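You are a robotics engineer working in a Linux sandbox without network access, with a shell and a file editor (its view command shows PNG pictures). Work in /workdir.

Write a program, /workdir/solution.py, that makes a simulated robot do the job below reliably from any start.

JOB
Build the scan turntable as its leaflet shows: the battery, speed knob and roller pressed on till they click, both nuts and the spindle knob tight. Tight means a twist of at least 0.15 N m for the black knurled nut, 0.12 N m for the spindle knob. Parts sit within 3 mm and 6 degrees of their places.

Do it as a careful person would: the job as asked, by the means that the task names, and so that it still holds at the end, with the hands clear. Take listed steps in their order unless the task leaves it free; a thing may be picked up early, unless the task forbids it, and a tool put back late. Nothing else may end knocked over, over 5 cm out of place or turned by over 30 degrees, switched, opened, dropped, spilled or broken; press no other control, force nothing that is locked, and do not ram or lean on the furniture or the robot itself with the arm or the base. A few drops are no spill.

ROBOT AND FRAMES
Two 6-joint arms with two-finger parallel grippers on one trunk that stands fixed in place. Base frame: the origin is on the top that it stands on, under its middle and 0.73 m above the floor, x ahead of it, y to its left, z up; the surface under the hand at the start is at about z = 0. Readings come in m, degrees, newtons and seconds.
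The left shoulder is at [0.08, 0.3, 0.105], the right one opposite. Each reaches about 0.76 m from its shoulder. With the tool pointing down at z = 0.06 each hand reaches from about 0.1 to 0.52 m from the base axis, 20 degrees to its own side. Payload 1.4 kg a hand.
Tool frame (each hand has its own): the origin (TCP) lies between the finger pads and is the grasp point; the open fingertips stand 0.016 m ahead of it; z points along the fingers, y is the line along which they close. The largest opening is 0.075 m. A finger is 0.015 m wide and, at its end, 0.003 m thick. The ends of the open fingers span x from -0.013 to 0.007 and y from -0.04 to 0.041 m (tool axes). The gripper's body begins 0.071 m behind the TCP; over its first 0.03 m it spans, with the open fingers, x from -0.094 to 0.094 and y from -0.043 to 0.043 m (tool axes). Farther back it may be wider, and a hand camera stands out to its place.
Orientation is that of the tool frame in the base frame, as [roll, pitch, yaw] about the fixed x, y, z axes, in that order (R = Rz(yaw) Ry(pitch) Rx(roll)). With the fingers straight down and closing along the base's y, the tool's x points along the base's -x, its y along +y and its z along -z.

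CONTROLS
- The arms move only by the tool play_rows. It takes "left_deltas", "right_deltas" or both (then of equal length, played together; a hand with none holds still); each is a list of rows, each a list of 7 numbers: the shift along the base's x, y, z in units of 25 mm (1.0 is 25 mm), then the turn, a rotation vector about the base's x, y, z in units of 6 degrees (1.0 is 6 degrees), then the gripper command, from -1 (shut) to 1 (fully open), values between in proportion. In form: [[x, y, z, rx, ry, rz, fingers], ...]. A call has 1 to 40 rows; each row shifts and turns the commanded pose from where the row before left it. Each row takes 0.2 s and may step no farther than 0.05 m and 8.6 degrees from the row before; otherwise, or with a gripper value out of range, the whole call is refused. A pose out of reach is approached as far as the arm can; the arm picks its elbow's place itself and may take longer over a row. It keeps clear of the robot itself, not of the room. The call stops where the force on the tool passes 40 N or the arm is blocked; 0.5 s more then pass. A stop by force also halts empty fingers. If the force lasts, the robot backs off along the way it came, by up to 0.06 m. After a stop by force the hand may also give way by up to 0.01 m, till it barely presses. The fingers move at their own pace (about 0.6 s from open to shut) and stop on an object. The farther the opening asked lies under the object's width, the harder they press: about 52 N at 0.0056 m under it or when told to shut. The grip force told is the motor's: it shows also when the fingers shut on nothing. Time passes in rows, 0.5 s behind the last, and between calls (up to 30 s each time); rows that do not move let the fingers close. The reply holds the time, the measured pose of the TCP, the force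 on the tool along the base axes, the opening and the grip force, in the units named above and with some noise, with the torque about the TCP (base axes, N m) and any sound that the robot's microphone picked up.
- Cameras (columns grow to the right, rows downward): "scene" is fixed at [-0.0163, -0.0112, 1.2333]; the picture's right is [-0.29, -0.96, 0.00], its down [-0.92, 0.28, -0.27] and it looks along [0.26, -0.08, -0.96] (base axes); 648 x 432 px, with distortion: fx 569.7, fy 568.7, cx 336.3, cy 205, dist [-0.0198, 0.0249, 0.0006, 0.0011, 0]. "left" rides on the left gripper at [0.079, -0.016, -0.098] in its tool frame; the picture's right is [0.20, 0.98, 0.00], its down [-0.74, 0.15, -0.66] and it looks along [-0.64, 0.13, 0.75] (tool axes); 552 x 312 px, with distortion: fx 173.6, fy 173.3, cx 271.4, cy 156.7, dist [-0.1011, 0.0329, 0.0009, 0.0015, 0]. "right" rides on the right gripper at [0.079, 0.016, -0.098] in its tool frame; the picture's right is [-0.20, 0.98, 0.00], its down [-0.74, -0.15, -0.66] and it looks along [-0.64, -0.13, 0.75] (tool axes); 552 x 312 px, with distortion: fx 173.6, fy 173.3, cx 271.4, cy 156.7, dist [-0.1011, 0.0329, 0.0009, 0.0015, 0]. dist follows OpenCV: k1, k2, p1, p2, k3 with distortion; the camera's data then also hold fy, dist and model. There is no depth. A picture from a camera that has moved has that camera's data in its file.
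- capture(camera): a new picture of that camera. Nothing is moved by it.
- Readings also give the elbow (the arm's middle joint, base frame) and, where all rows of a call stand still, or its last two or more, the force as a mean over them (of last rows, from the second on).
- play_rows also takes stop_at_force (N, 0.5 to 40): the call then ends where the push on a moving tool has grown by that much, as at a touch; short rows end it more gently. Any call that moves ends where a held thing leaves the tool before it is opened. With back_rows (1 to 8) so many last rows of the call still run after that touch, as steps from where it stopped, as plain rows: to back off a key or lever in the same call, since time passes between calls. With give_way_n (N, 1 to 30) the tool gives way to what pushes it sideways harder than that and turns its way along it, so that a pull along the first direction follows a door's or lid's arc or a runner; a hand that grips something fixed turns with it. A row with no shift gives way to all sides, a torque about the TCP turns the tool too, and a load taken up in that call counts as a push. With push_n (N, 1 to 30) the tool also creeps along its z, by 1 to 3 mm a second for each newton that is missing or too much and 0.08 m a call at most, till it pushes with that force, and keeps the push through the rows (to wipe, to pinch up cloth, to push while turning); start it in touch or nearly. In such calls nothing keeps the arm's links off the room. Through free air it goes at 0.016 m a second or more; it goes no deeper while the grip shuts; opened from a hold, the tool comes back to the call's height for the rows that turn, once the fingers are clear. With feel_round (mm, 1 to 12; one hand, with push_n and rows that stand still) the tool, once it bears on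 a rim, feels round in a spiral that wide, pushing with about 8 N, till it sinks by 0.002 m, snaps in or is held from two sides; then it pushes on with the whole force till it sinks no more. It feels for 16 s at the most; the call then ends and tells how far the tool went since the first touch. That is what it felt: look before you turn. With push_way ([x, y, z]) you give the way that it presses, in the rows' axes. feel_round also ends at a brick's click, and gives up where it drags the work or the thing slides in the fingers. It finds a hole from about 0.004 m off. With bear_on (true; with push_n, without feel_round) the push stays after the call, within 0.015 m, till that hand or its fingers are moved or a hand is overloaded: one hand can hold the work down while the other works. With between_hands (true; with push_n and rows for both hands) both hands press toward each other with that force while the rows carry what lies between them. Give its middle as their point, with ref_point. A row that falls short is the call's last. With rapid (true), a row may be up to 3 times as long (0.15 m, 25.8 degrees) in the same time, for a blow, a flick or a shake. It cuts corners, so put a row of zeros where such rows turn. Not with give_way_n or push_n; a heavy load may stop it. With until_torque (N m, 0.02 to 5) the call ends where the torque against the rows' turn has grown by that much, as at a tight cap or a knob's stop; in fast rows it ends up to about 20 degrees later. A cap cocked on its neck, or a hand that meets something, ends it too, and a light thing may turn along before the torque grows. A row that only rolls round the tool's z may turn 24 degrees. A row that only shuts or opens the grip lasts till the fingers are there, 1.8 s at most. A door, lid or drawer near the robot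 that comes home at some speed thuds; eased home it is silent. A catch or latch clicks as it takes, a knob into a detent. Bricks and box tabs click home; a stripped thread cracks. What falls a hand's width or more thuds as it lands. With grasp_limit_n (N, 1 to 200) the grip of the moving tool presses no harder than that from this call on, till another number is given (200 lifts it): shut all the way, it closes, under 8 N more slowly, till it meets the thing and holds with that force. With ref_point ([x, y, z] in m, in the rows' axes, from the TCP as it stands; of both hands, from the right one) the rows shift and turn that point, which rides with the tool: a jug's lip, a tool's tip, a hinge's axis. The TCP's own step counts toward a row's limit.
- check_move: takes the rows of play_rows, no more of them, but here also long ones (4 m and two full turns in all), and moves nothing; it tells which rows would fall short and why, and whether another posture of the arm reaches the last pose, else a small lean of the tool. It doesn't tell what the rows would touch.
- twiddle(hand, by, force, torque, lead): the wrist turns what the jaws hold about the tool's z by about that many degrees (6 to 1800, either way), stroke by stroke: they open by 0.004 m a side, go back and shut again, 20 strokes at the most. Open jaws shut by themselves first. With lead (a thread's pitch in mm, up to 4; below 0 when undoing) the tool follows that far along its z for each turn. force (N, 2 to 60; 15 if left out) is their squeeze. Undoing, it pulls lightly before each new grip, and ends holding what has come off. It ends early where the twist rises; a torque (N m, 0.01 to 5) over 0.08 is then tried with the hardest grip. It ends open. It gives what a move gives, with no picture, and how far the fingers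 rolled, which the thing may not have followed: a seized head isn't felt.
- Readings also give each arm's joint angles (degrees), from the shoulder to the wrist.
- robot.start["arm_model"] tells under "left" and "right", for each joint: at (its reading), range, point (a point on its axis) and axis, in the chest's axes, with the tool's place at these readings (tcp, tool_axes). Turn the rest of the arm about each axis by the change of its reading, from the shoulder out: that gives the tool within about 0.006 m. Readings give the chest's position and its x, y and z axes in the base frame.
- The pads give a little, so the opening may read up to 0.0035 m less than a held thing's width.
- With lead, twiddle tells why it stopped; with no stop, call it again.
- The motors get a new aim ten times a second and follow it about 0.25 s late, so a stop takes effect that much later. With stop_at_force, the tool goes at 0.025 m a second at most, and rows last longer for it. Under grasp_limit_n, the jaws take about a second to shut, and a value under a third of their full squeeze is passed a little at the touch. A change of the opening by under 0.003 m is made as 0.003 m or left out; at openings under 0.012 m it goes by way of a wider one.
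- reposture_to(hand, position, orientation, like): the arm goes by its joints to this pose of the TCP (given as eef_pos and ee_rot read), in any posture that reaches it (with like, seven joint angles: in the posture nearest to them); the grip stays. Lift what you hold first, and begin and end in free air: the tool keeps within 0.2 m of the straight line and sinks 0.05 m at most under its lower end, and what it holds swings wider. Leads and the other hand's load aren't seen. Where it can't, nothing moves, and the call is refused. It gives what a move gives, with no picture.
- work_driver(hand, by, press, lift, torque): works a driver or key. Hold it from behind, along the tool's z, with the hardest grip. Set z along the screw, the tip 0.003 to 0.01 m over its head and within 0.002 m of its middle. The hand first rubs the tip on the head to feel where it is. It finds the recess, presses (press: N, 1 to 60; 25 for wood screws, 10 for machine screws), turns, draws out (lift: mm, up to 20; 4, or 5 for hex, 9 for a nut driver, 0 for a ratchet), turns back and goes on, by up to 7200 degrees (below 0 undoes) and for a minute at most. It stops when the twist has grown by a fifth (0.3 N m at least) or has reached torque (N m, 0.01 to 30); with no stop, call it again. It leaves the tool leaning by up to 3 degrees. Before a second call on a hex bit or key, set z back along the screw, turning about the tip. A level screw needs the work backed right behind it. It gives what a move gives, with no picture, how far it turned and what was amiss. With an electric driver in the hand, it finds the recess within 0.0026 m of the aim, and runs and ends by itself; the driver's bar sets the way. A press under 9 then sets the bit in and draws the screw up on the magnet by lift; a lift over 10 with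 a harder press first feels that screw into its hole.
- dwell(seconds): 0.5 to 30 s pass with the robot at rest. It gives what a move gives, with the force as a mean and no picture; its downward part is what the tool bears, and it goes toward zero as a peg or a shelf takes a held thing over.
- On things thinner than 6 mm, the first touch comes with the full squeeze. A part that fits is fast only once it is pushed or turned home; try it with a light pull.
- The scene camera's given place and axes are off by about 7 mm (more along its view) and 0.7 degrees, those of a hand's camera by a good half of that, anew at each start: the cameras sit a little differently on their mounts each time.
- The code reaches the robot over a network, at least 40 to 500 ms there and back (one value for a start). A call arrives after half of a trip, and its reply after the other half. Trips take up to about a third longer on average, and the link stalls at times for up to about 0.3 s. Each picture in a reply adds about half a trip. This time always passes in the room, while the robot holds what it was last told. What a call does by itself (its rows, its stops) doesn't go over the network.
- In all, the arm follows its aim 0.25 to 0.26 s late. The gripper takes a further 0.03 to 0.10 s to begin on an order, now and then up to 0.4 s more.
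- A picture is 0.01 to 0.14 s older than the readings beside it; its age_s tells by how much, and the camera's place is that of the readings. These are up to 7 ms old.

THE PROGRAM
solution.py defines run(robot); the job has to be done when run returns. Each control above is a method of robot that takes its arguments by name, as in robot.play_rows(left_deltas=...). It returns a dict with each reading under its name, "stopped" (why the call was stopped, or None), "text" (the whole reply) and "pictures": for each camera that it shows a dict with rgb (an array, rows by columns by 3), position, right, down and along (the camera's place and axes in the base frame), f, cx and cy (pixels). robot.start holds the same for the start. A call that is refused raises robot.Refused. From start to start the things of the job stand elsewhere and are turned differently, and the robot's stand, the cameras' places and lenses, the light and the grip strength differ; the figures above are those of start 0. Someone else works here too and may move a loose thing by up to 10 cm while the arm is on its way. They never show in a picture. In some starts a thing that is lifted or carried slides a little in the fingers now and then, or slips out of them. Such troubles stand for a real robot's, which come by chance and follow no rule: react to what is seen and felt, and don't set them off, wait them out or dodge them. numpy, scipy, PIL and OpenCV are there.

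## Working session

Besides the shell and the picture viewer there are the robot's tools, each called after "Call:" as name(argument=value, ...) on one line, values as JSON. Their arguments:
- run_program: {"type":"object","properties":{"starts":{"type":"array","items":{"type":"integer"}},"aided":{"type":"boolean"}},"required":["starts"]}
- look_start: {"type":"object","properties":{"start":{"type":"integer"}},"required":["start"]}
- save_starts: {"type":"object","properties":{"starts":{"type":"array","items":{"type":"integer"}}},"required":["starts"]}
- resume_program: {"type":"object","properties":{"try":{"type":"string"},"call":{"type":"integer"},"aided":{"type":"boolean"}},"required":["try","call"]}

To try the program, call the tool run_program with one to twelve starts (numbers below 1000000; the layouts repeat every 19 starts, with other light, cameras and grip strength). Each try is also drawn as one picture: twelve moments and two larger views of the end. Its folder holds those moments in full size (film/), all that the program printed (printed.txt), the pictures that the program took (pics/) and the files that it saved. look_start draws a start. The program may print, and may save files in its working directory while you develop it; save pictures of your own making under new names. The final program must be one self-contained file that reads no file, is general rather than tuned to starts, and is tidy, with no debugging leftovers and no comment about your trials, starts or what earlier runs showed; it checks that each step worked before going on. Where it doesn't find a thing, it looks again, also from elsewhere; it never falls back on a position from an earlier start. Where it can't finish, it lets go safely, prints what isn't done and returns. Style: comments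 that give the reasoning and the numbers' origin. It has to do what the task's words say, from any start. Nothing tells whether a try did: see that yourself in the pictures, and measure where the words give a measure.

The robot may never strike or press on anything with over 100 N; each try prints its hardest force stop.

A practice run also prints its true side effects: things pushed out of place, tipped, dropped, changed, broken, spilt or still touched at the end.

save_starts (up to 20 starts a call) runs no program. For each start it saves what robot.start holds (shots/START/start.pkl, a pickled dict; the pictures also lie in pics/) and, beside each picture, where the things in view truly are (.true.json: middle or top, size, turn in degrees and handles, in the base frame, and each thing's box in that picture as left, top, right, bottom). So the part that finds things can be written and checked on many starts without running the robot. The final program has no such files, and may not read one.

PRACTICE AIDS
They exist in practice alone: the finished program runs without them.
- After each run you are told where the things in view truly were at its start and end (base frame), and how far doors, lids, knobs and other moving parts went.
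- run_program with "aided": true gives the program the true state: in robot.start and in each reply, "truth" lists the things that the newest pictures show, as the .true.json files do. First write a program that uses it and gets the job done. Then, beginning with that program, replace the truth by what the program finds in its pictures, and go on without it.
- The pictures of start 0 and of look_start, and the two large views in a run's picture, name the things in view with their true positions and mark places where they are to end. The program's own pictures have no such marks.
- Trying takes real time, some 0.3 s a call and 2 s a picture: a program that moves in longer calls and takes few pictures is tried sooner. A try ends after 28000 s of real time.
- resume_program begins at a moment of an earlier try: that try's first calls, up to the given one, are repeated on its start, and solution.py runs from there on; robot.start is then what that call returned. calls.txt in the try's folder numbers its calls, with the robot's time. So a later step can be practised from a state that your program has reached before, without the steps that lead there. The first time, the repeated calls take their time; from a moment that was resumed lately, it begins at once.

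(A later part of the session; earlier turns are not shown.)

View /workdir/v/a.png

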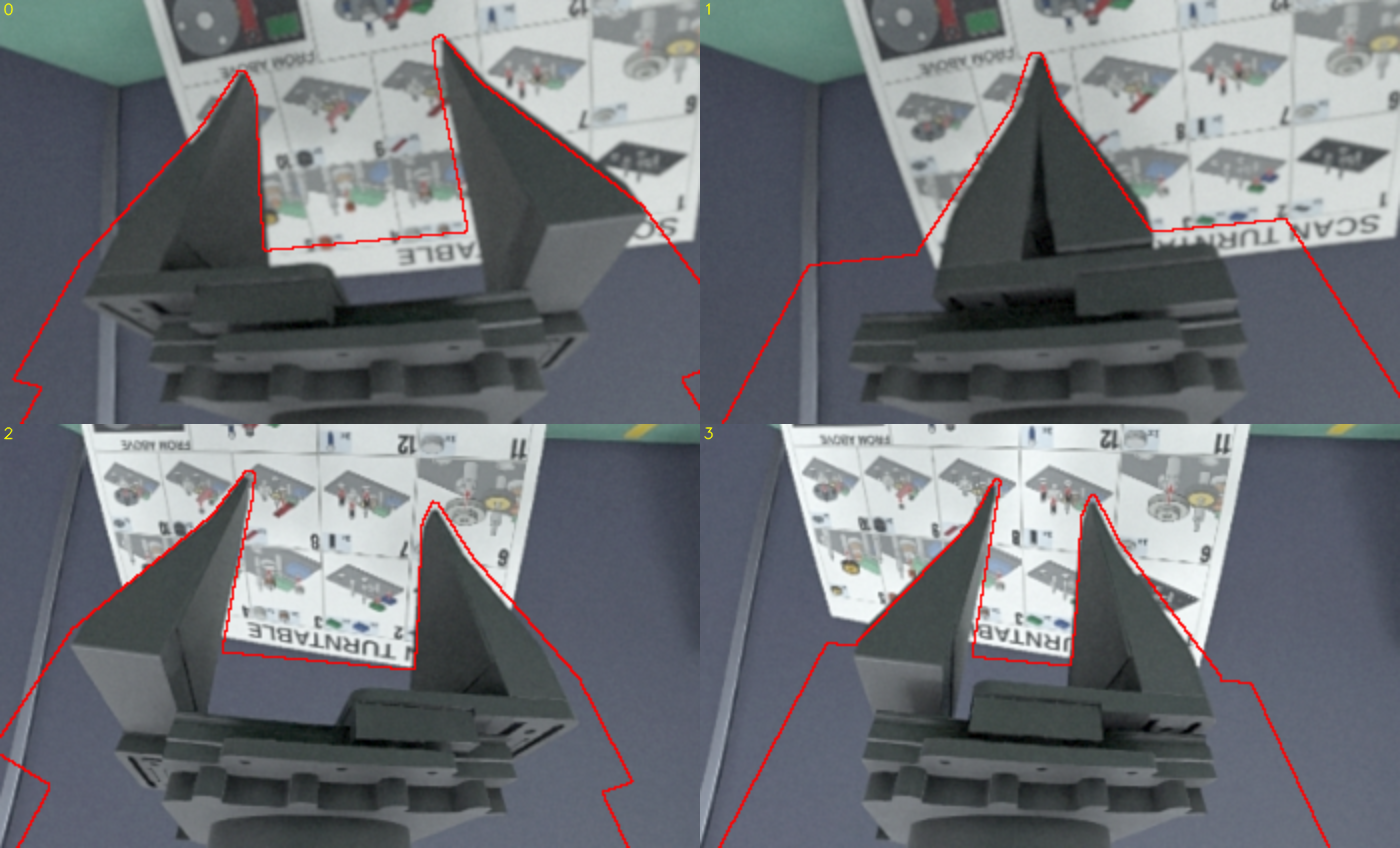

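```bash
cd /workdir; ls; ls dev dev/src runs; wc dev/src/*.py
```

```text
dev
pics
runs
shots
solution.py
start0
v
dev:
V.pkl
V2.pkl
bba.py
bfit.py
col.py
e1.py
e2.py
e3.py
e4.py
e5.py
ffit.py
fke.py
kin.py
lib.py
mot.py
src
t1.py
t2.py
t3.py
t4.py
t5.py
vis.py
vw.py

dev/src:
a_head.py
b_shapes.py
c_kit.py
d_view.py
e_kin.py

runs:
002_start4
003_start0
004_start4
005_start17
005_start4
006_start17
007_start17
  110   406  3173 dev/src/a_head.py
  156   972  7671 dev/src/b_shapes.py
   29   269  1938 dev/src/c_kit.py
  154  1146  9030 dev/src/d_view.py
   98   704  5109 dev/src/e_kin.py
  547  3497 26921 total
```

```bash
cd /workdir/dev/src; cat a_head.py b_shapes.py c_kit.py
```

```text
"""Builds the scan turntable as its leaflet shows."""

import copy
import itertools

import cv2
import numpy as np
from scipy import ndimage
from scipy.optimize import least_squares
from scipy.spatial.transform import Rotation

MM = 0.001
DEG = np.pi / 180
UP = np.array([0.0, 0.0, 1.0])


# ---------------------------------------------------------------------------
# Poses: 4 x 4 matrices; all helpers also take stacks of them.
# ---------------------------------------------------------------------------

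def turn(vector):
    """Rotation matrix of a rotation vector."""
    vector = np.asarray(vector, float)
    flat = Rotation.from_rotvec(vector.reshape(-1, 3)).as_matrix()
    return flat.reshape(vector.shape[:-1] + (3, 3))


def turn_vector(matrix):
    """Rotation vector of a rotation matrix."""
    flat = Rotation.from_matrix(matrix.reshape(-1, 3, 3)).as_rotvec()
    return flat.reshape(matrix.shape[:-1])


def about(axis, angle):
    """Rotation about the x, y or z axis (0, 1, 2)."""
    return turn(np.asarray(angle, float)[..., None] * np.eye(3)[axis])


def pose(position=(0, 0, 0), rotation=np.eye(3)):
    position = np.asarray(position, float)
    out = np.zeros(np.broadcast_shapes(position.shape[:-1], rotation.shape[:-2]) + (4, 4))
    out[..., :3, :3], out[..., :3, 3], out[..., 3, 3] = rotation, position, 1
    return out


def standing(x, y, yaw=0.0, z=0.0):
    """Pose of an upright thing."""
    return pose(np.stack(np.broadcast_arrays(x, y, z), -1), about(2, yaw))


def inverse(t):
    back = np.swapaxes(t[..., :3, :3], -1, -2)
    return pose(-(back @ t[..., :3, 3:])[..., 0], back)


def carry(t, points):
    """Points (n x 3) taken through a pose, or through each pose of a stack."""
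    return points @ np.swapaxes(t[..., :3, :3], -1, -2) + t[..., None, :3, 3]


def shifted(t, shift):
    return pose(t[..., :3, 3] + shift, t[..., :3, :3])


def raised(t, height):
    return shifted(t, np.asarray(height)[..., None] * UP)


def nudged(t, step):
    """The pose shifted by step[:3] and turned about its own origin by step[3:]."""
    return pose(t[..., :3, 3] + step[..., :3], turn(step[..., 3:]) @ t[..., :3, :3])


def gap(a, b):
    """The step that nudges pose b into pose a."""
    spin = turn_vector(a[..., :3, :3] @ np.swapaxes(b[..., :3, :3], -1, -2))
    return np.concatenate([a[..., :3, 3] - b[..., :3, 3], spin], -1)


def yaw_of(t):
    return np.arctan2(t[..., 1, 0], t[..., 0, 0])


def lean_of(t):
    """Angle between a pose's z axis and the vertical."""
    return np.arccos(np.clip(t[..., 2, 2], -1, 1))


def wrapped(angle, period=2 * np.pi):
    return (angle + period / 2) % period - period / 2


def length(v):
    return np.linalg.norm(v, axis=-1)


def unit(v):
    return v / (length(v)[..., None] + 1e-12)


def lever(arm):
    """Matrix that turns a step about one point into the same step about a point `arm` from it."""
    out = np.eye(6)
    out[:3, 3:] = np.cross(np.eye(3), arm).T
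    return out


def spread(shift, spin):
    """Covariance of a step from the standard deviations of its shift and its turn."""
    return np.diag(np.r_[np.broadcast_to(shift, 3), np.broadcast_to(spin, 3)] ** 2)


# ---------------------------------------------------------------------------
# Shapes.  A thing's frame has its origin in the middle of its foot, z up.
# Solids are given in mm.  An edge's sign tells which side of it is brighter
# (+1 outside, -1 inside, 0 either).
# ---------------------------------------------------------------------------

def circle_edge(x, y, radius, z, sign, pitch):
    angle = np.linspace(0, 2 * np.pi, max(8, 4 * round(np.pi / 2 * radius / pitch)), endpoint=False)
    c, s, zero = np.cos(angle), np.sin(angle), 0 * angle
    return np.c_[x + radius * c, y + radius * s, zero + z, -s, c, zero, zero + sign]


def line_edge(start, end, sign, pitch):
    """Rows of point, direction and sign along a straight edge."""
    start, run = np.array(start), np.subtract(end, start)
    count = max(1, round(length(run) / pitch))
    share = (np.arange(count)[:, None] + 0.5) / count
    return np.c_[start + share * run, np.tile(np.r_[unit(run), sign], (count, 1))]


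def slab_span(start, run, low, high):
    """Where along rays they enter and leave the space between two parallel planes."""
    a, b = (low - start) / run, (high - start) / run
    return np.minimum(a, b), np.maximum(a, b)


SKIN = 0.4 * MM  # Solids are shrunk by this for sight lines, so that they don't hide their own edges.


class Cylinder:
    def __init__(self, radius, low, high, colour, top=None, at=(0, 0), sign=0):
        self.radius, self.low, self.high = radius * MM, low * MM, high * MM
        self.at, self.side_colour, self.top_colour = np.array(at) * MM, colour, top or colour
        self.sign = sign

    def distance(self, points):
        out = np.hypot(points[..., 0] - self.at[0], points[..., 1] - self.at[1]) - self.radius
        over = np.maximum(points[..., 2] - self.high, self.low - points[..., 2])
        return np.hypot(np.maximum(out, 0), np.maximum(over, 0)) + np.minimum(np.maximum(out, over), 0)

    def hides(self, points, run):
        enter, leave = slab_span(points[:, 2], run[:, 2], self.low + SKIN, self.high - SKIN)
        enter, leave = np.maximum(enter, 0), np.minimum(leave, 1)
        off, flat = points[:, :2] - self.at, run[:, :2]
        nearest = np.clip(-(off * flat).sum(1) / (flat * flat).sum(1), enter, leave)
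        return (enter < leave) & (length(off + nearest[:, None] * flat) < self.radius - SKIN)

    def edges(self, eye, pitch):
        out = [circle_edge(*self.at, self.radius, self.high, self.sign, pitch),
               circle_edge(*self.at, self.radius, self.low, 0, pitch)]
        way = eye[:2] - self.at
        half = np.arccos(min(1, self.radius / length(way)))
        for angle in np.arctan2(way[1], way[0]) + np.array([-half, half]):
            foot = self.at + self.radius * np.array([np.cos(angle), np.sin(angle)])
            out.append(line_edge([*foot, self.low], [*foot, self.high], 0, pitch))
        return out

    def surface(self, pitch):
        out = []
        for z in np.linspace(self.low, self.high, 2 + int((self.high - self.low) / pitch)):
            out.append((circle_edge(*self.at, self.radius, z, 0, pitch)[:, :3], self.side_colour))
        for radius in np.arange(self.radius - pitch / 2, 0, -pitch):
            out.append((circle_edge(*self.at, radius, self.high, 0, pitch)[:, :3], self.top_colour))
        return out


class Box:
    def __init__(self, size, low, high, colour, top=None, at=(0, 0), sign=0):
        self.low_corner = np.r_[np.array(at) - np.array(size) / 2, low] * MM
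        self.high_corner = np.r_[np.array(at) + np.array(size) / 2, high] * MM
        self.side_colour, self.top_colour, self.sign = colour, top or colour, sign

    def distance(self, points):
        out = np.maximum(points - self.high_corner, self.low_corner - points)
        return length(np.maximum(out, 0)) + np.minimum(out.max(-1), 0)

    def hides(self, points, run):
        enter, leave = slab_span(points, run, self.low_corner + SKIN, self.high_corner - SKIN)
        return np.maximum(enter.max(1), 0) < np.minimum(leave.min(1), 1)

    def edges(self, eye, pitch):
        """With a sign, only the outline is given: between its own faces the contrast is poor."""
        (x0, y0, z0), (x1, y1, z1) = self.low_corner, self.high_corner
        corners = np.array([[x0, y0], [x1, y0], [x1, y1], [x0, y1]])
        out = []
        for a, b in zip(corners, np.roll(corners, -1, 0)):
            facing = (eye[:2] - a) @ [b[1] - a[1], a[0] - b[0]] > 0
            if facing:
                out.append(line_edge([*a, z0], [*b, z0], self.sign, pitch))
            if not (facing and self.sign):
                out.append(line_edge([*a, z1], [*b, z1], self.sign, pitch))
            out.append(line_edge([*a, z0], [*a, z1], 0, pitch))
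        return out

    def surface(self, pitch):
        axes = [np.linspace(a, b, 2 + int((b - a) / pitch)) for a, b in zip(self.low_corner, self.high_corner)]
        grid = np.stack(np.meshgrid(*axes, indexing='ij'), -1)
        sides = [grid[0], grid[-1], grid[:, 0], grid[:, -1]]
        return [(s.reshape(-1, 3), self.side_colour) for s in sides] + [(grid[:, :, -1].reshape(-1, 3), self.top_colour)]


class Ball:
    def __init__(self, radius, z, colour):
        self.radius, self.middle, self.colour = radius * MM, z * MM * UP, colour

    def distance(self, points):
        return length(points - self.middle) - self.radius

    def hides(self, points, run):
        off = points - self.middle
        nearest = np.clip(-(off * run).sum(1) / (run * run).sum(1), 0, 1)
        return length(off + nearest[:, None] * run) < self.radius - SKIN

    def edges(self, eye, pitch):
        way = unit(eye - self.middle)
        across = unit(np.cross(UP + 1e-6, way))
        axes = np.array([across, np.cross(way, across), way])
        rim = circle_edge(0, 0, self.radius, 0, 0, pitch)
        return [np.c_[rim[:, :3] @ axes + self.middle, rim[:, 3:6] @ axes, rim[:, 6]]]

    def surface(self, pitch):
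        angles = np.arange(pitch / 2, np.pi * self.radius, pitch) / self.radius
        return [(circle_edge(0, 0, self.radius * np.sin(a), self.radius * np.cos(a), 0, pitch)[:, :3] + self.middle,
                 self.colour) for a in angles]


class Shape:
    """Solids, and the edges of holes and rims on their tops: rings (x, y, radius, z, sign) and
    frames (x, y, length, width, z, sign)."""

    def __init__(self, solids, rings=(), frames=(), pitch=1.5):
        self.solids, self.pitch = solids, pitch * MM
        self.marks = [circle_edge(*np.multiply(ring[:4], MM), ring[4], self.pitch) for ring in rings]
        for x, y, a, b, z, sign in frames:
            corners = (np.array([[-a, -b, 0], [a, -b, 0], [a, b, 0], [-a, b, 0]]) / 2 + [x, y, z]) * MM
            self.marks += [line_edge(p, q, sign, self.pitch) for p, q in zip(corners, np.roll(corners, -1, 0))]
        self.hull = np.vstack([points for solid in solids for points, _ in solid.surface(7 * MM)])
        self.height = self.hull[:, 2].max()
        self.radius = length(self.hull[:, :2]).max()
        self.middle = UP * self.height / 2
        self.reach = np.hypot(self.radius, self.height / 2)

    def distance(self, points):
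        return np.min([solid.distance(points) for solid in self.solids], 0)

    def hides(self, points, eye):
        run = eye - points
        run = np.where(np.abs(run) < 1e-9, 1e-9, run)
        return np.any([solid.hides(points, run) for solid in self.solids], 0)

    def edges(self, eye):
        """The edge points that can be seen from `eye`."""
        rows = np.vstack(self.marks + [e for solid in self.solids for e in solid.edges(eye, self.pitch)])
        return rows[~self.hides(rows[:, :3], eye)]


# ---------------------------------------------------------------------------
# The kit.  Sizes were measured by fitting these shapes to close pictures from all sides.
# ---------------------------------------------------------------------------

def thirds(radius, middle=0.0):
    return [(middle + radius * np.cos(a), radius * np.sin(a)) for a in np.radians([0, 120, 240])]


def make_base(b):
    b = type('B', (), b)
    return Shape(
        [Box((b.hx, b.hy), 0, b.ph, 'dark', sign=1)]
        + [Cylinder(b.pr, b.ph, b.pz, 'yellow', at=(b.px + s * b.pd, b.py), sign=-1) for s in (-1, 1)]
        + [Cylinder(b.mr, b.ph, b.mz, 'metal', at=(b.mx, 0), sign=-1)]
        + [Cylinder(b.rr, b.ph, b.rz, 'metal', at=at, sign=-1) for at in thirds(b.rd, b.sx)]
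        + [Cylinder(r, low, high, 'metal', at=at) for r, low, high, at in [
            (b.tr, b.ph, b.tz, (b.tx, -b.ty)), (b.tr2, b.tz, b.tz2, (b.tx, -b.ty)),
            (b.tr, b.ph, b.tz, (b.tx, b.ty)), (b.tr2, b.tz, b.tz2, (b.tx, b.ty)),
            (b.ar, b.ph, b.az, (b.ax, 0)), (b.ar2, b.az, b.az2, (b.ax, 0)),
            (b.sr, b.ph, b.sz, (b.sx, 0)), (b.sr2, b.sz, b.sz2, (b.sx, 0)), (b.sr3, b.sz2, b.sz3, (b.sx, 0))]],
        rings=[(b.mx, 0, b.mi, b.mz, 1)] + [(*at, b.ri, b.rz, 1) for at in thirds(b.rd, b.sx)],
        frames=[(b.fx, b.fy, b.fa, b.fb, b.fz, -1), (b.fx, b.fy, b.fa - 2 * b.fi, b.fb - 2 * b.fi, b.fz, 1)],
        pitch=3)


BASE_SIZES = {'ph': 9.1, 'fx': -88.2, 'fy': 37.7, 'fa': 60.0, 'fb': 38, 'fi': 3.5, 'fz': 14.9, 'px': -88.9, 'py': -34.3, 'pd': 14.1, 'pr': 2.3, 'pz': 15.7, 'mx': -29.3, 'mr': 17, 'mi': 13.3, 'mz': 21.2, 'sx': 51.9, 'rd': 48.1, 'rr': 13., 'ri': 9.3, 'rz': 21.2, 'tx': -29.6, 'ty': 43.0, 'tr': 5.8, 'tz': 54.2, 'tr2': 2.7, 'tz2': 72.8, 'ax': 1.2, 'ar': 6.5, 'az': 38.7, 'ar2': 3.6, 'az2': 56.8, 'sr': 9.1, 'sz': 39.1, 'sr2': 4.8, 'sz2': 83.3, 'sr3': 2.4, 'sz3': 93.0, 'hx': 250.0, 'hy': 140.0}
BASE = make_base(BASE_SIZES)
```

```bash
cd /workdir/dev/src; cat d_view.py e_kin.py
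```

```text
# ---------------------------------------------------------------------------
# Pictures, and fitting a shape's edges to one.
# ---------------------------------------------------------------------------

def sample(image, pixels):
    """Interpolated values of an image at an array of (column, row)."""
    grid = pixels.reshape(-1, pixels.shape[-2], 2).astype(np.float32)
    out = cv2.remap(image, grid, None, cv2.INTER_CUBIC, borderMode=cv2.BORDER_REPLICATE)
    return out.reshape(pixels.shape[:-1] + image.shape[2:])


class View:
    """A picture with its camera.  `pose` is the best guess of where the camera truly was, and
    `blind` marks the pixels in which the robot is in the way."""

    def __init__(self, picture):
        self.rgb = np.asarray(picture['rgb'], np.float32)
        left, _, right = np.linalg.svd(np.array([picture[k] for k in ('right', 'down', 'along')], float).T)
        self.told = self.pose = pose(picture['position'], left @ right)
        self.focus = np.array([picture['f'], picture.get('fy', picture['f'])])
        self.centre = np.array([picture['cx'], picture['cy']])
        self.dist = np.array(picture.get('dist', np.zeros(5)), float)
        self.size = np.array(self.rgb.shape[1::-1])
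        self.blind = np.zeros(self.rgb.shape[:2], np.uint8)

    @property
    def eye(self):
        return self.pose[:3, 3]

    def to_pixels(self, local):
        """Pixels of points in the camera's frame (OpenCV's lens model)."""
        x, y = (local[..., i] / np.maximum(local[..., 2], MM) for i in (0, 1))
        k1, k2, p1, p2, k3 = self.dist
        r2 = np.minimum(x * x + y * y, 4)  # Beyond the picture's corners the polynomial means nothing.
        gain = 1 + r2 * (k1 + r2 * (k2 + r2 * k3))
        bent = [x * gain + 2 * p1 * x * y + p2 * (r2 + 2 * x * x), y * gain + p1 * (r2 + 2 * y * y) + 2 * p2 * x * y]
        return np.stack(bent, -1) * self.focus + self.centre

    def project(self, points):
        return self.to_pixels((points - self.eye) @ self.pose[:3, :3])

    def on_plane(self, pixels, z=0.0):
        """Where the pixels' sight lines meet a level plane (far away, if they don't)."""
        pixels = np.asarray(pixels, float)
        matrix = np.array([[self.focus[0], 0, self.centre[0]], [0, self.focus[1], self.centre[1]], [0, 0, 1]])
        flat = cv2.undistortPointsIter(pixels.reshape(-1, 1, 2), matrix, self.dist, None, None, (3, 20, 1e-6))
        rays = np.c_[flat[:, 0], np.ones(len(flat))] @ self.pose[:3, :3].T
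        points = self.eye + rays * ((z - self.eye[2]) / np.minimum(rays[:, 2:], -1e-3))
        return points.reshape(pixels.shape[:-1] + (3,))

    def shows(self, pixels, border=3):
        inside = ((pixels >= border) & (pixels < self.size - 1 - border)).all(-1)
        whole = np.clip(pixels + 0.5, 0, self.size - 1).astype(int)
        return inside & (self.blind[whole[..., 1], whole[..., 0]] == 0)

    def blank(self, points, margin):
        """Marks the convex hull of these points, widened by `margin` pixels, as blind."""
        local = (points - self.eye) @ self.pose[:3, :3]
        pixels = self.to_pixels(local[local[:, 2] > 10 * MM])
        if len(pixels) > 2:
            hull = cv2.convexHull(np.clip(pixels, -5000, 5000).round().astype(np.int32))
            cv2.fillConvexPoly(self.blind, hull, 1)
            cv2.polylines(self.blind, [hull], True, 1, 2 * margin)

    def edge_marks(self, shape, place, others=()):
        """The shape's edge points that show here: world points, their pixels, the edges' normals
        in the picture (pointing outward where the edge has a sign), and the signs."""
        rows = shape.edges(carry(inverse(place), self.eye[None])[0])
        points, ways = carry(place, rows[:, :3]), rows[:, 3:6] @ place[:3, :3].T
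        pixels = self.project(points)
        seen = self.shows(pixels)
        for other in others:
            back = inverse(other.pose)
            seen[seen] = ~other.shape.hides(carry(back, points[seen]), carry(back, self.eye[None])[0])
        points, pixels, ways = points[seen], pixels[seen], ways[seen]
        along = unit(self.project(points + 0.1 * MM * ways) - pixels)
        return points, pixels, along[:, ::-1] * [-1, 1], rows[seen, 6]

    def edge_profiles(self, pixels, normals, signs, reach):
        """Strength of the colour step across each mark, at offsets of up to `reach` pixels, and
        the local brightness, against which a step is weighed."""
        offsets = np.arange(-reach - 1, reach + 1.1, 0.5)
        line = pixels[:, None] + offsets[:, None] * normals[:, None]
        along = (normals[:, ::-1] * [-1, 1])[:, None]
        colours = sum(sample(self.rgb, line + k * along) for k in (-1, 0, 1)) / 3
        step = (colours[:, 4:] - colours[:, :-4]) / 2
        strength = np.where(signs[:, None] == 0, np.sqrt((step * step).mean(2)),
                            np.maximum(signs[:, None] * step.mean(2), 0))
        return offsets[2:-2], strength, colours[:, 2:-2].mean(2) + 40

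    def nearest_edges(self, pixels, normals, signs, reach):
        """For each mark the offset of the likeliest edge, and a weight from 0 to 1 for its clarity."""
        offsets, strength, level = self.edge_profiles(pixels, normals, signs, reach)
        before, here, after = strength[:, :-2], strength[:, 1:-1], strength[:, 2:]
        contrast = np.where((here >= before) & (here > after), here / level[:, 1:-1], 0)
        best = np.argmax(np.sqrt(contrast) * np.exp(-(offsets[1:-1] / reach) ** 2), 1)
        before, here, after, contrast = (a[np.arange(len(best)), best] for a in (before, here, after, contrast))
        vertex = 0.5 * (before - after) / np.minimum(before - 2 * here + after, -1e-6)
        # The grain of the pictures alone gives contrasts of about 0.015.
        return offsets[best + 1] + 0.5 * np.clip(vertex, -1, 1), np.clip((contrast - 0.015) / 0.05, 0, 1)

    def pixel_rates(self, points, normals):
        """Pixels that each mark moves along its normal for a metre of shift in x, y and z."""
        moved = self.project(points + 0.01 * MM * np.eye(3)[:, None]) - self.project(points)
        return (moved * normals).sum(2).T / (0.01 * MM)


class Fit:
    """Pose of a shape as one view shows it.  `doubt` is the covariance of the guess (of a step
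    about the shape's origin).  Gives `pose`, `info` (inverse covariance from the picture alone),
    `count` (edge points in view) and `match` (the share of them that lie on an edge)."""

    def __init__(self, view, shape, guess, doubt, others=(), reaches=(4, 3, 2, 2)):
        self.pose, self.info, self.count, self.match = guess, np.zeros((6, 6)), 0, 0.0
        prior = np.linalg.inv(doubt)
        for reach in reaches:
            points, pixels, normals, signs = view.edge_marks(shape, self.pose, others)
            self.count = len(points)
            if self.count < 10:
                self.match = 0.0
                return
            offsets, clarity = view.nearest_edges(pixels, normals, signs, reach)
            rates = view.pixel_rates(points, normals)
            rates = np.c_[rates, np.cross(points - self.pose[:3, 3], rates)]
            # Neighbouring marks share their errors: all together count like 60 of 0.35 pixels each.
            worth = clarity * np.where(signs == 0, 0.6, 1) / (0.35 ** 2 * max(2, self.count / 60))
            away, step = gap(self.pose, guess), np.zeros(6)
            for scale in reach * np.array([1, 0.5, 0.33, 0.25, 0.25]):
                weights = worth / (1 + ((offsets - rates @ step) / scale) ** 2)
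                self.info = rates.T @ (weights[:, None] * rates)
                step = np.linalg.solve(self.info + prior, rates.T @ (weights * offsets) - prior @ away)
            self.pose = nudged(self.pose, step)
            self.match = np.mean(np.minimum(2 * clarity, 1) * (np.abs(offsets - rates @ step) < 0.9))
        self.doubt = np.linalg.inv(self.info + prior)


def edge_scores(view, shape, guess, places, others=(), blur=1.0):
    """How well the shape's edges lie on the picture's, for each of a stack of poses near a guess."""
    points, _, normals, signs = view.edge_marks(shape, guess, others)
    if len(points) < 10:
        return np.zeros(len(places))
    soft = np.log(cv2.GaussianBlur(view.rgb, (0, 0), blur) + 40)
    slopes = [cv2.Sobel(soft, -1, 1 - k, k) * (view.blind == 0)[..., None].astype(np.float32) / 8 for k in (0, 1)]
    keep = slice(None, None, 1 + len(points) // 400)
    points, normals, signs = carry(inverse(guess), points[keep]), normals[keep].astype(np.float32), signs[keep]
    scores = []
    for batch in np.array_split(places, 1 + len(places) // 500):
        pixels = view.project(carry(batch, points)).astype(np.float32)
        step = sum(cv2.remap(slopes[k], pixels, None, cv2.INTER_LINEAR) * normals[:, k, None] for k in (0, 1))
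        value = np.where(signs == 0, 0.6 * np.sqrt((step * step).mean(2)), signs * step.mean(2))
        scores.append(np.clip(value * (1 + blur) / 0.12, -0.5, 1).mean(1))
    return np.concatenate(scores)


# ---------------------------------------------------------------------------
# An arm's geometry.
# ---------------------------------------------------------------------------

JOINTS = [0, 1, 3, 4, 5, 6]  # The readings' third joint is a fixed dummy.
TOOL_DOWN = np.diag([-1.0, 1.0, -1.0])


class Linkage:
    """Joint angles to tool pose and back.  The arm swings about an upright axis, pitches about
    three parallel ones, and ends in two wrist axes that cross, so there is a closed form."""

    def __init__(self, model, chest):
        self.zero = np.radians(model['at'])[JOINTS]
        self.low, self.high = np.radians(model['range'])[JOINTS].T
        self.points = np.array(model['point'])[JOINTS] + chest
        self.axes = unit(np.array(model['axis'])[JOINTS])
        left, _, right = np.linalg.svd(np.array(model['tool_axes']).T)
        self.tool = pose(np.add(model['tcp'], chest), left @ right)
        # Restate it all for the posture in which the arm points ahead and the tool straight down.
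        square = self.zero * [0, 1, 1, 1, 0, 0] + [0, 0, 0, 0, np.pi / 2, 0]
        pointing = self.forward(square)[:3, 2]
        square[3] += np.arctan2(pointing[0], -pointing[2])
        self.tool, self.points, axes = self.frames(square)
        self.zero, self.axes = square, np.round(axes)
        self.points[:, 1] = self.points[0, 1]
        self.points[4] = self.points[5] = [*self.points[5, :2], self.points[4, 2]]

    def frames(self, q):
        """The tool's pose, and a point on and the direction of each joint's axis."""
        spins = turn((q - self.zero)[..., None] * self.axes)
        t, points, axes = np.eye(4), [], []
        for i, (point, axis) in enumerate(zip(self.points, self.axes)):
            t = t @ pose(point - spins[..., i, :, :] @ point, spins[..., i, :, :])
            points.append(carry(t, point[None])[..., 0, :])
            axes.append(t[..., :3, :3] @ axis)
        return t @ self.tool, np.stack(points, -2), np.stack(axes, -2)

    def forward(self, q):
        return self.frames(q)[0]

    def jacobian(self, q, point=None):
        """Step of the tool (about the TCP or a given point) for each joint's turn."""
        tool, points, axes = self.frames(q)
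        point = tool[..., None, :3, 3] if point is None else point
        return np.swapaxes(np.concatenate([np.cross(axes, point - points), axes], -1), -1, -2)

    def inverse(self, tool):
        """Joint angles with the elbow up; not a number where the arm is too short."""
        motion = tool @ inverse(self.tool)
        wrist = carry(motion, self.points[4:5])[..., 0, :] - self.points[0] * [1, 1, 0]
        swing = np.arctan2(wrist[..., 1], wrist[..., 0])
        rest = about(2, -swing) @ motion[..., :3, :3]  # = Ry(pitch) Rx(tip) Rz(roll)
        pitch = np.arctan2(rest[..., 0, 2], rest[..., 2, 2])
        tip = -np.arcsin(np.clip(rest[..., 1, 2], -1, 1))
        roll = np.arctan2(rest[..., 1, 0], rest[..., 1, 1])
        # In the arm's plane a point is x - iz, so that a pitch multiplies it by exp(i pitch).
        shoulder, elbow, fist, cross = (p[0] - 1j * p[2] for p in self.points[1:5])
        upper, fore = elbow - shoulder, fist - elbow
        goal = (self.points[0, 0] + length(wrist[..., :2]) - 1j * wrist[..., 2]
                - (cross - fist) * np.exp(1j * pitch) - shoulder)
        cosine = (np.abs(goal) ** 2 - abs(upper) ** 2 - abs(fore) ** 2) / (2 * abs(upper) * abs(fore))
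        bend = np.arccos(np.where(np.abs(cosine) < 1, cosine, np.nan)) - np.angle(fore / upper)
        with np.errstate(invalid='ignore'):
            lift = np.angle(goal / (upper + fore * np.exp(1j * bend)))
        turns = np.stack([swing, lift, bend, pitch - lift - bend, tip, roll], -1)
        return self.zero + turns * self.axes.sum(1)

    def room(self, q):
        """Angle to the nearest end of a joint's range."""
        return np.nan_to_num(np.minimum(q - self.low, self.high - q).min(-1), nan=-1)


# A finger's cross-sections in the tool frame, from its tip back, as measured in the hand camera's
# pictures (mm): z; far and near x; inner and outer y, counted from the gripping face.
FINGER = np.array([[16, -5.5, 6, 0, 2], [-14, -25, 6.5, 0.5, 7], [-62, -62, 9, 2, 25], [-85, -62, 9, 2, 25]]) * MM


def finger_corners(side, opening):
    """Corners of the sections of the finger on the -y or +y side."""
    return np.array([[[x, side * (opening / 2 + y), s[0]] for x in s[1:3] for y in s[3:5]] for s in FINGER])


def block(x, y, z, pitch=None):
    """Corners of a box (ranges in mm), or a grid of points over it."""
    axes = [np.linspace(a, b, 2 + (int((b - a) / pitch) if pitch else 0)) for a, b in (x, y, z)]
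    return np.stack(np.meshgrid(*axes), -1).reshape(-1, 3) * MM


def hand_pieces(opening):
    """Convex pieces of the gripper, as points in the tool frame."""
    pieces = [block((-94, 14), (-48, 48), (-101, -66)), block((-80, -8), (-36, 36), (-200, -101))]
    for side in (-1, 1):
        corners = finger_corners(side, opening)
        pieces += [corners[i:i + 2].reshape(-1, 3) for i in range(len(corners) - 1)]
    return pieces
```

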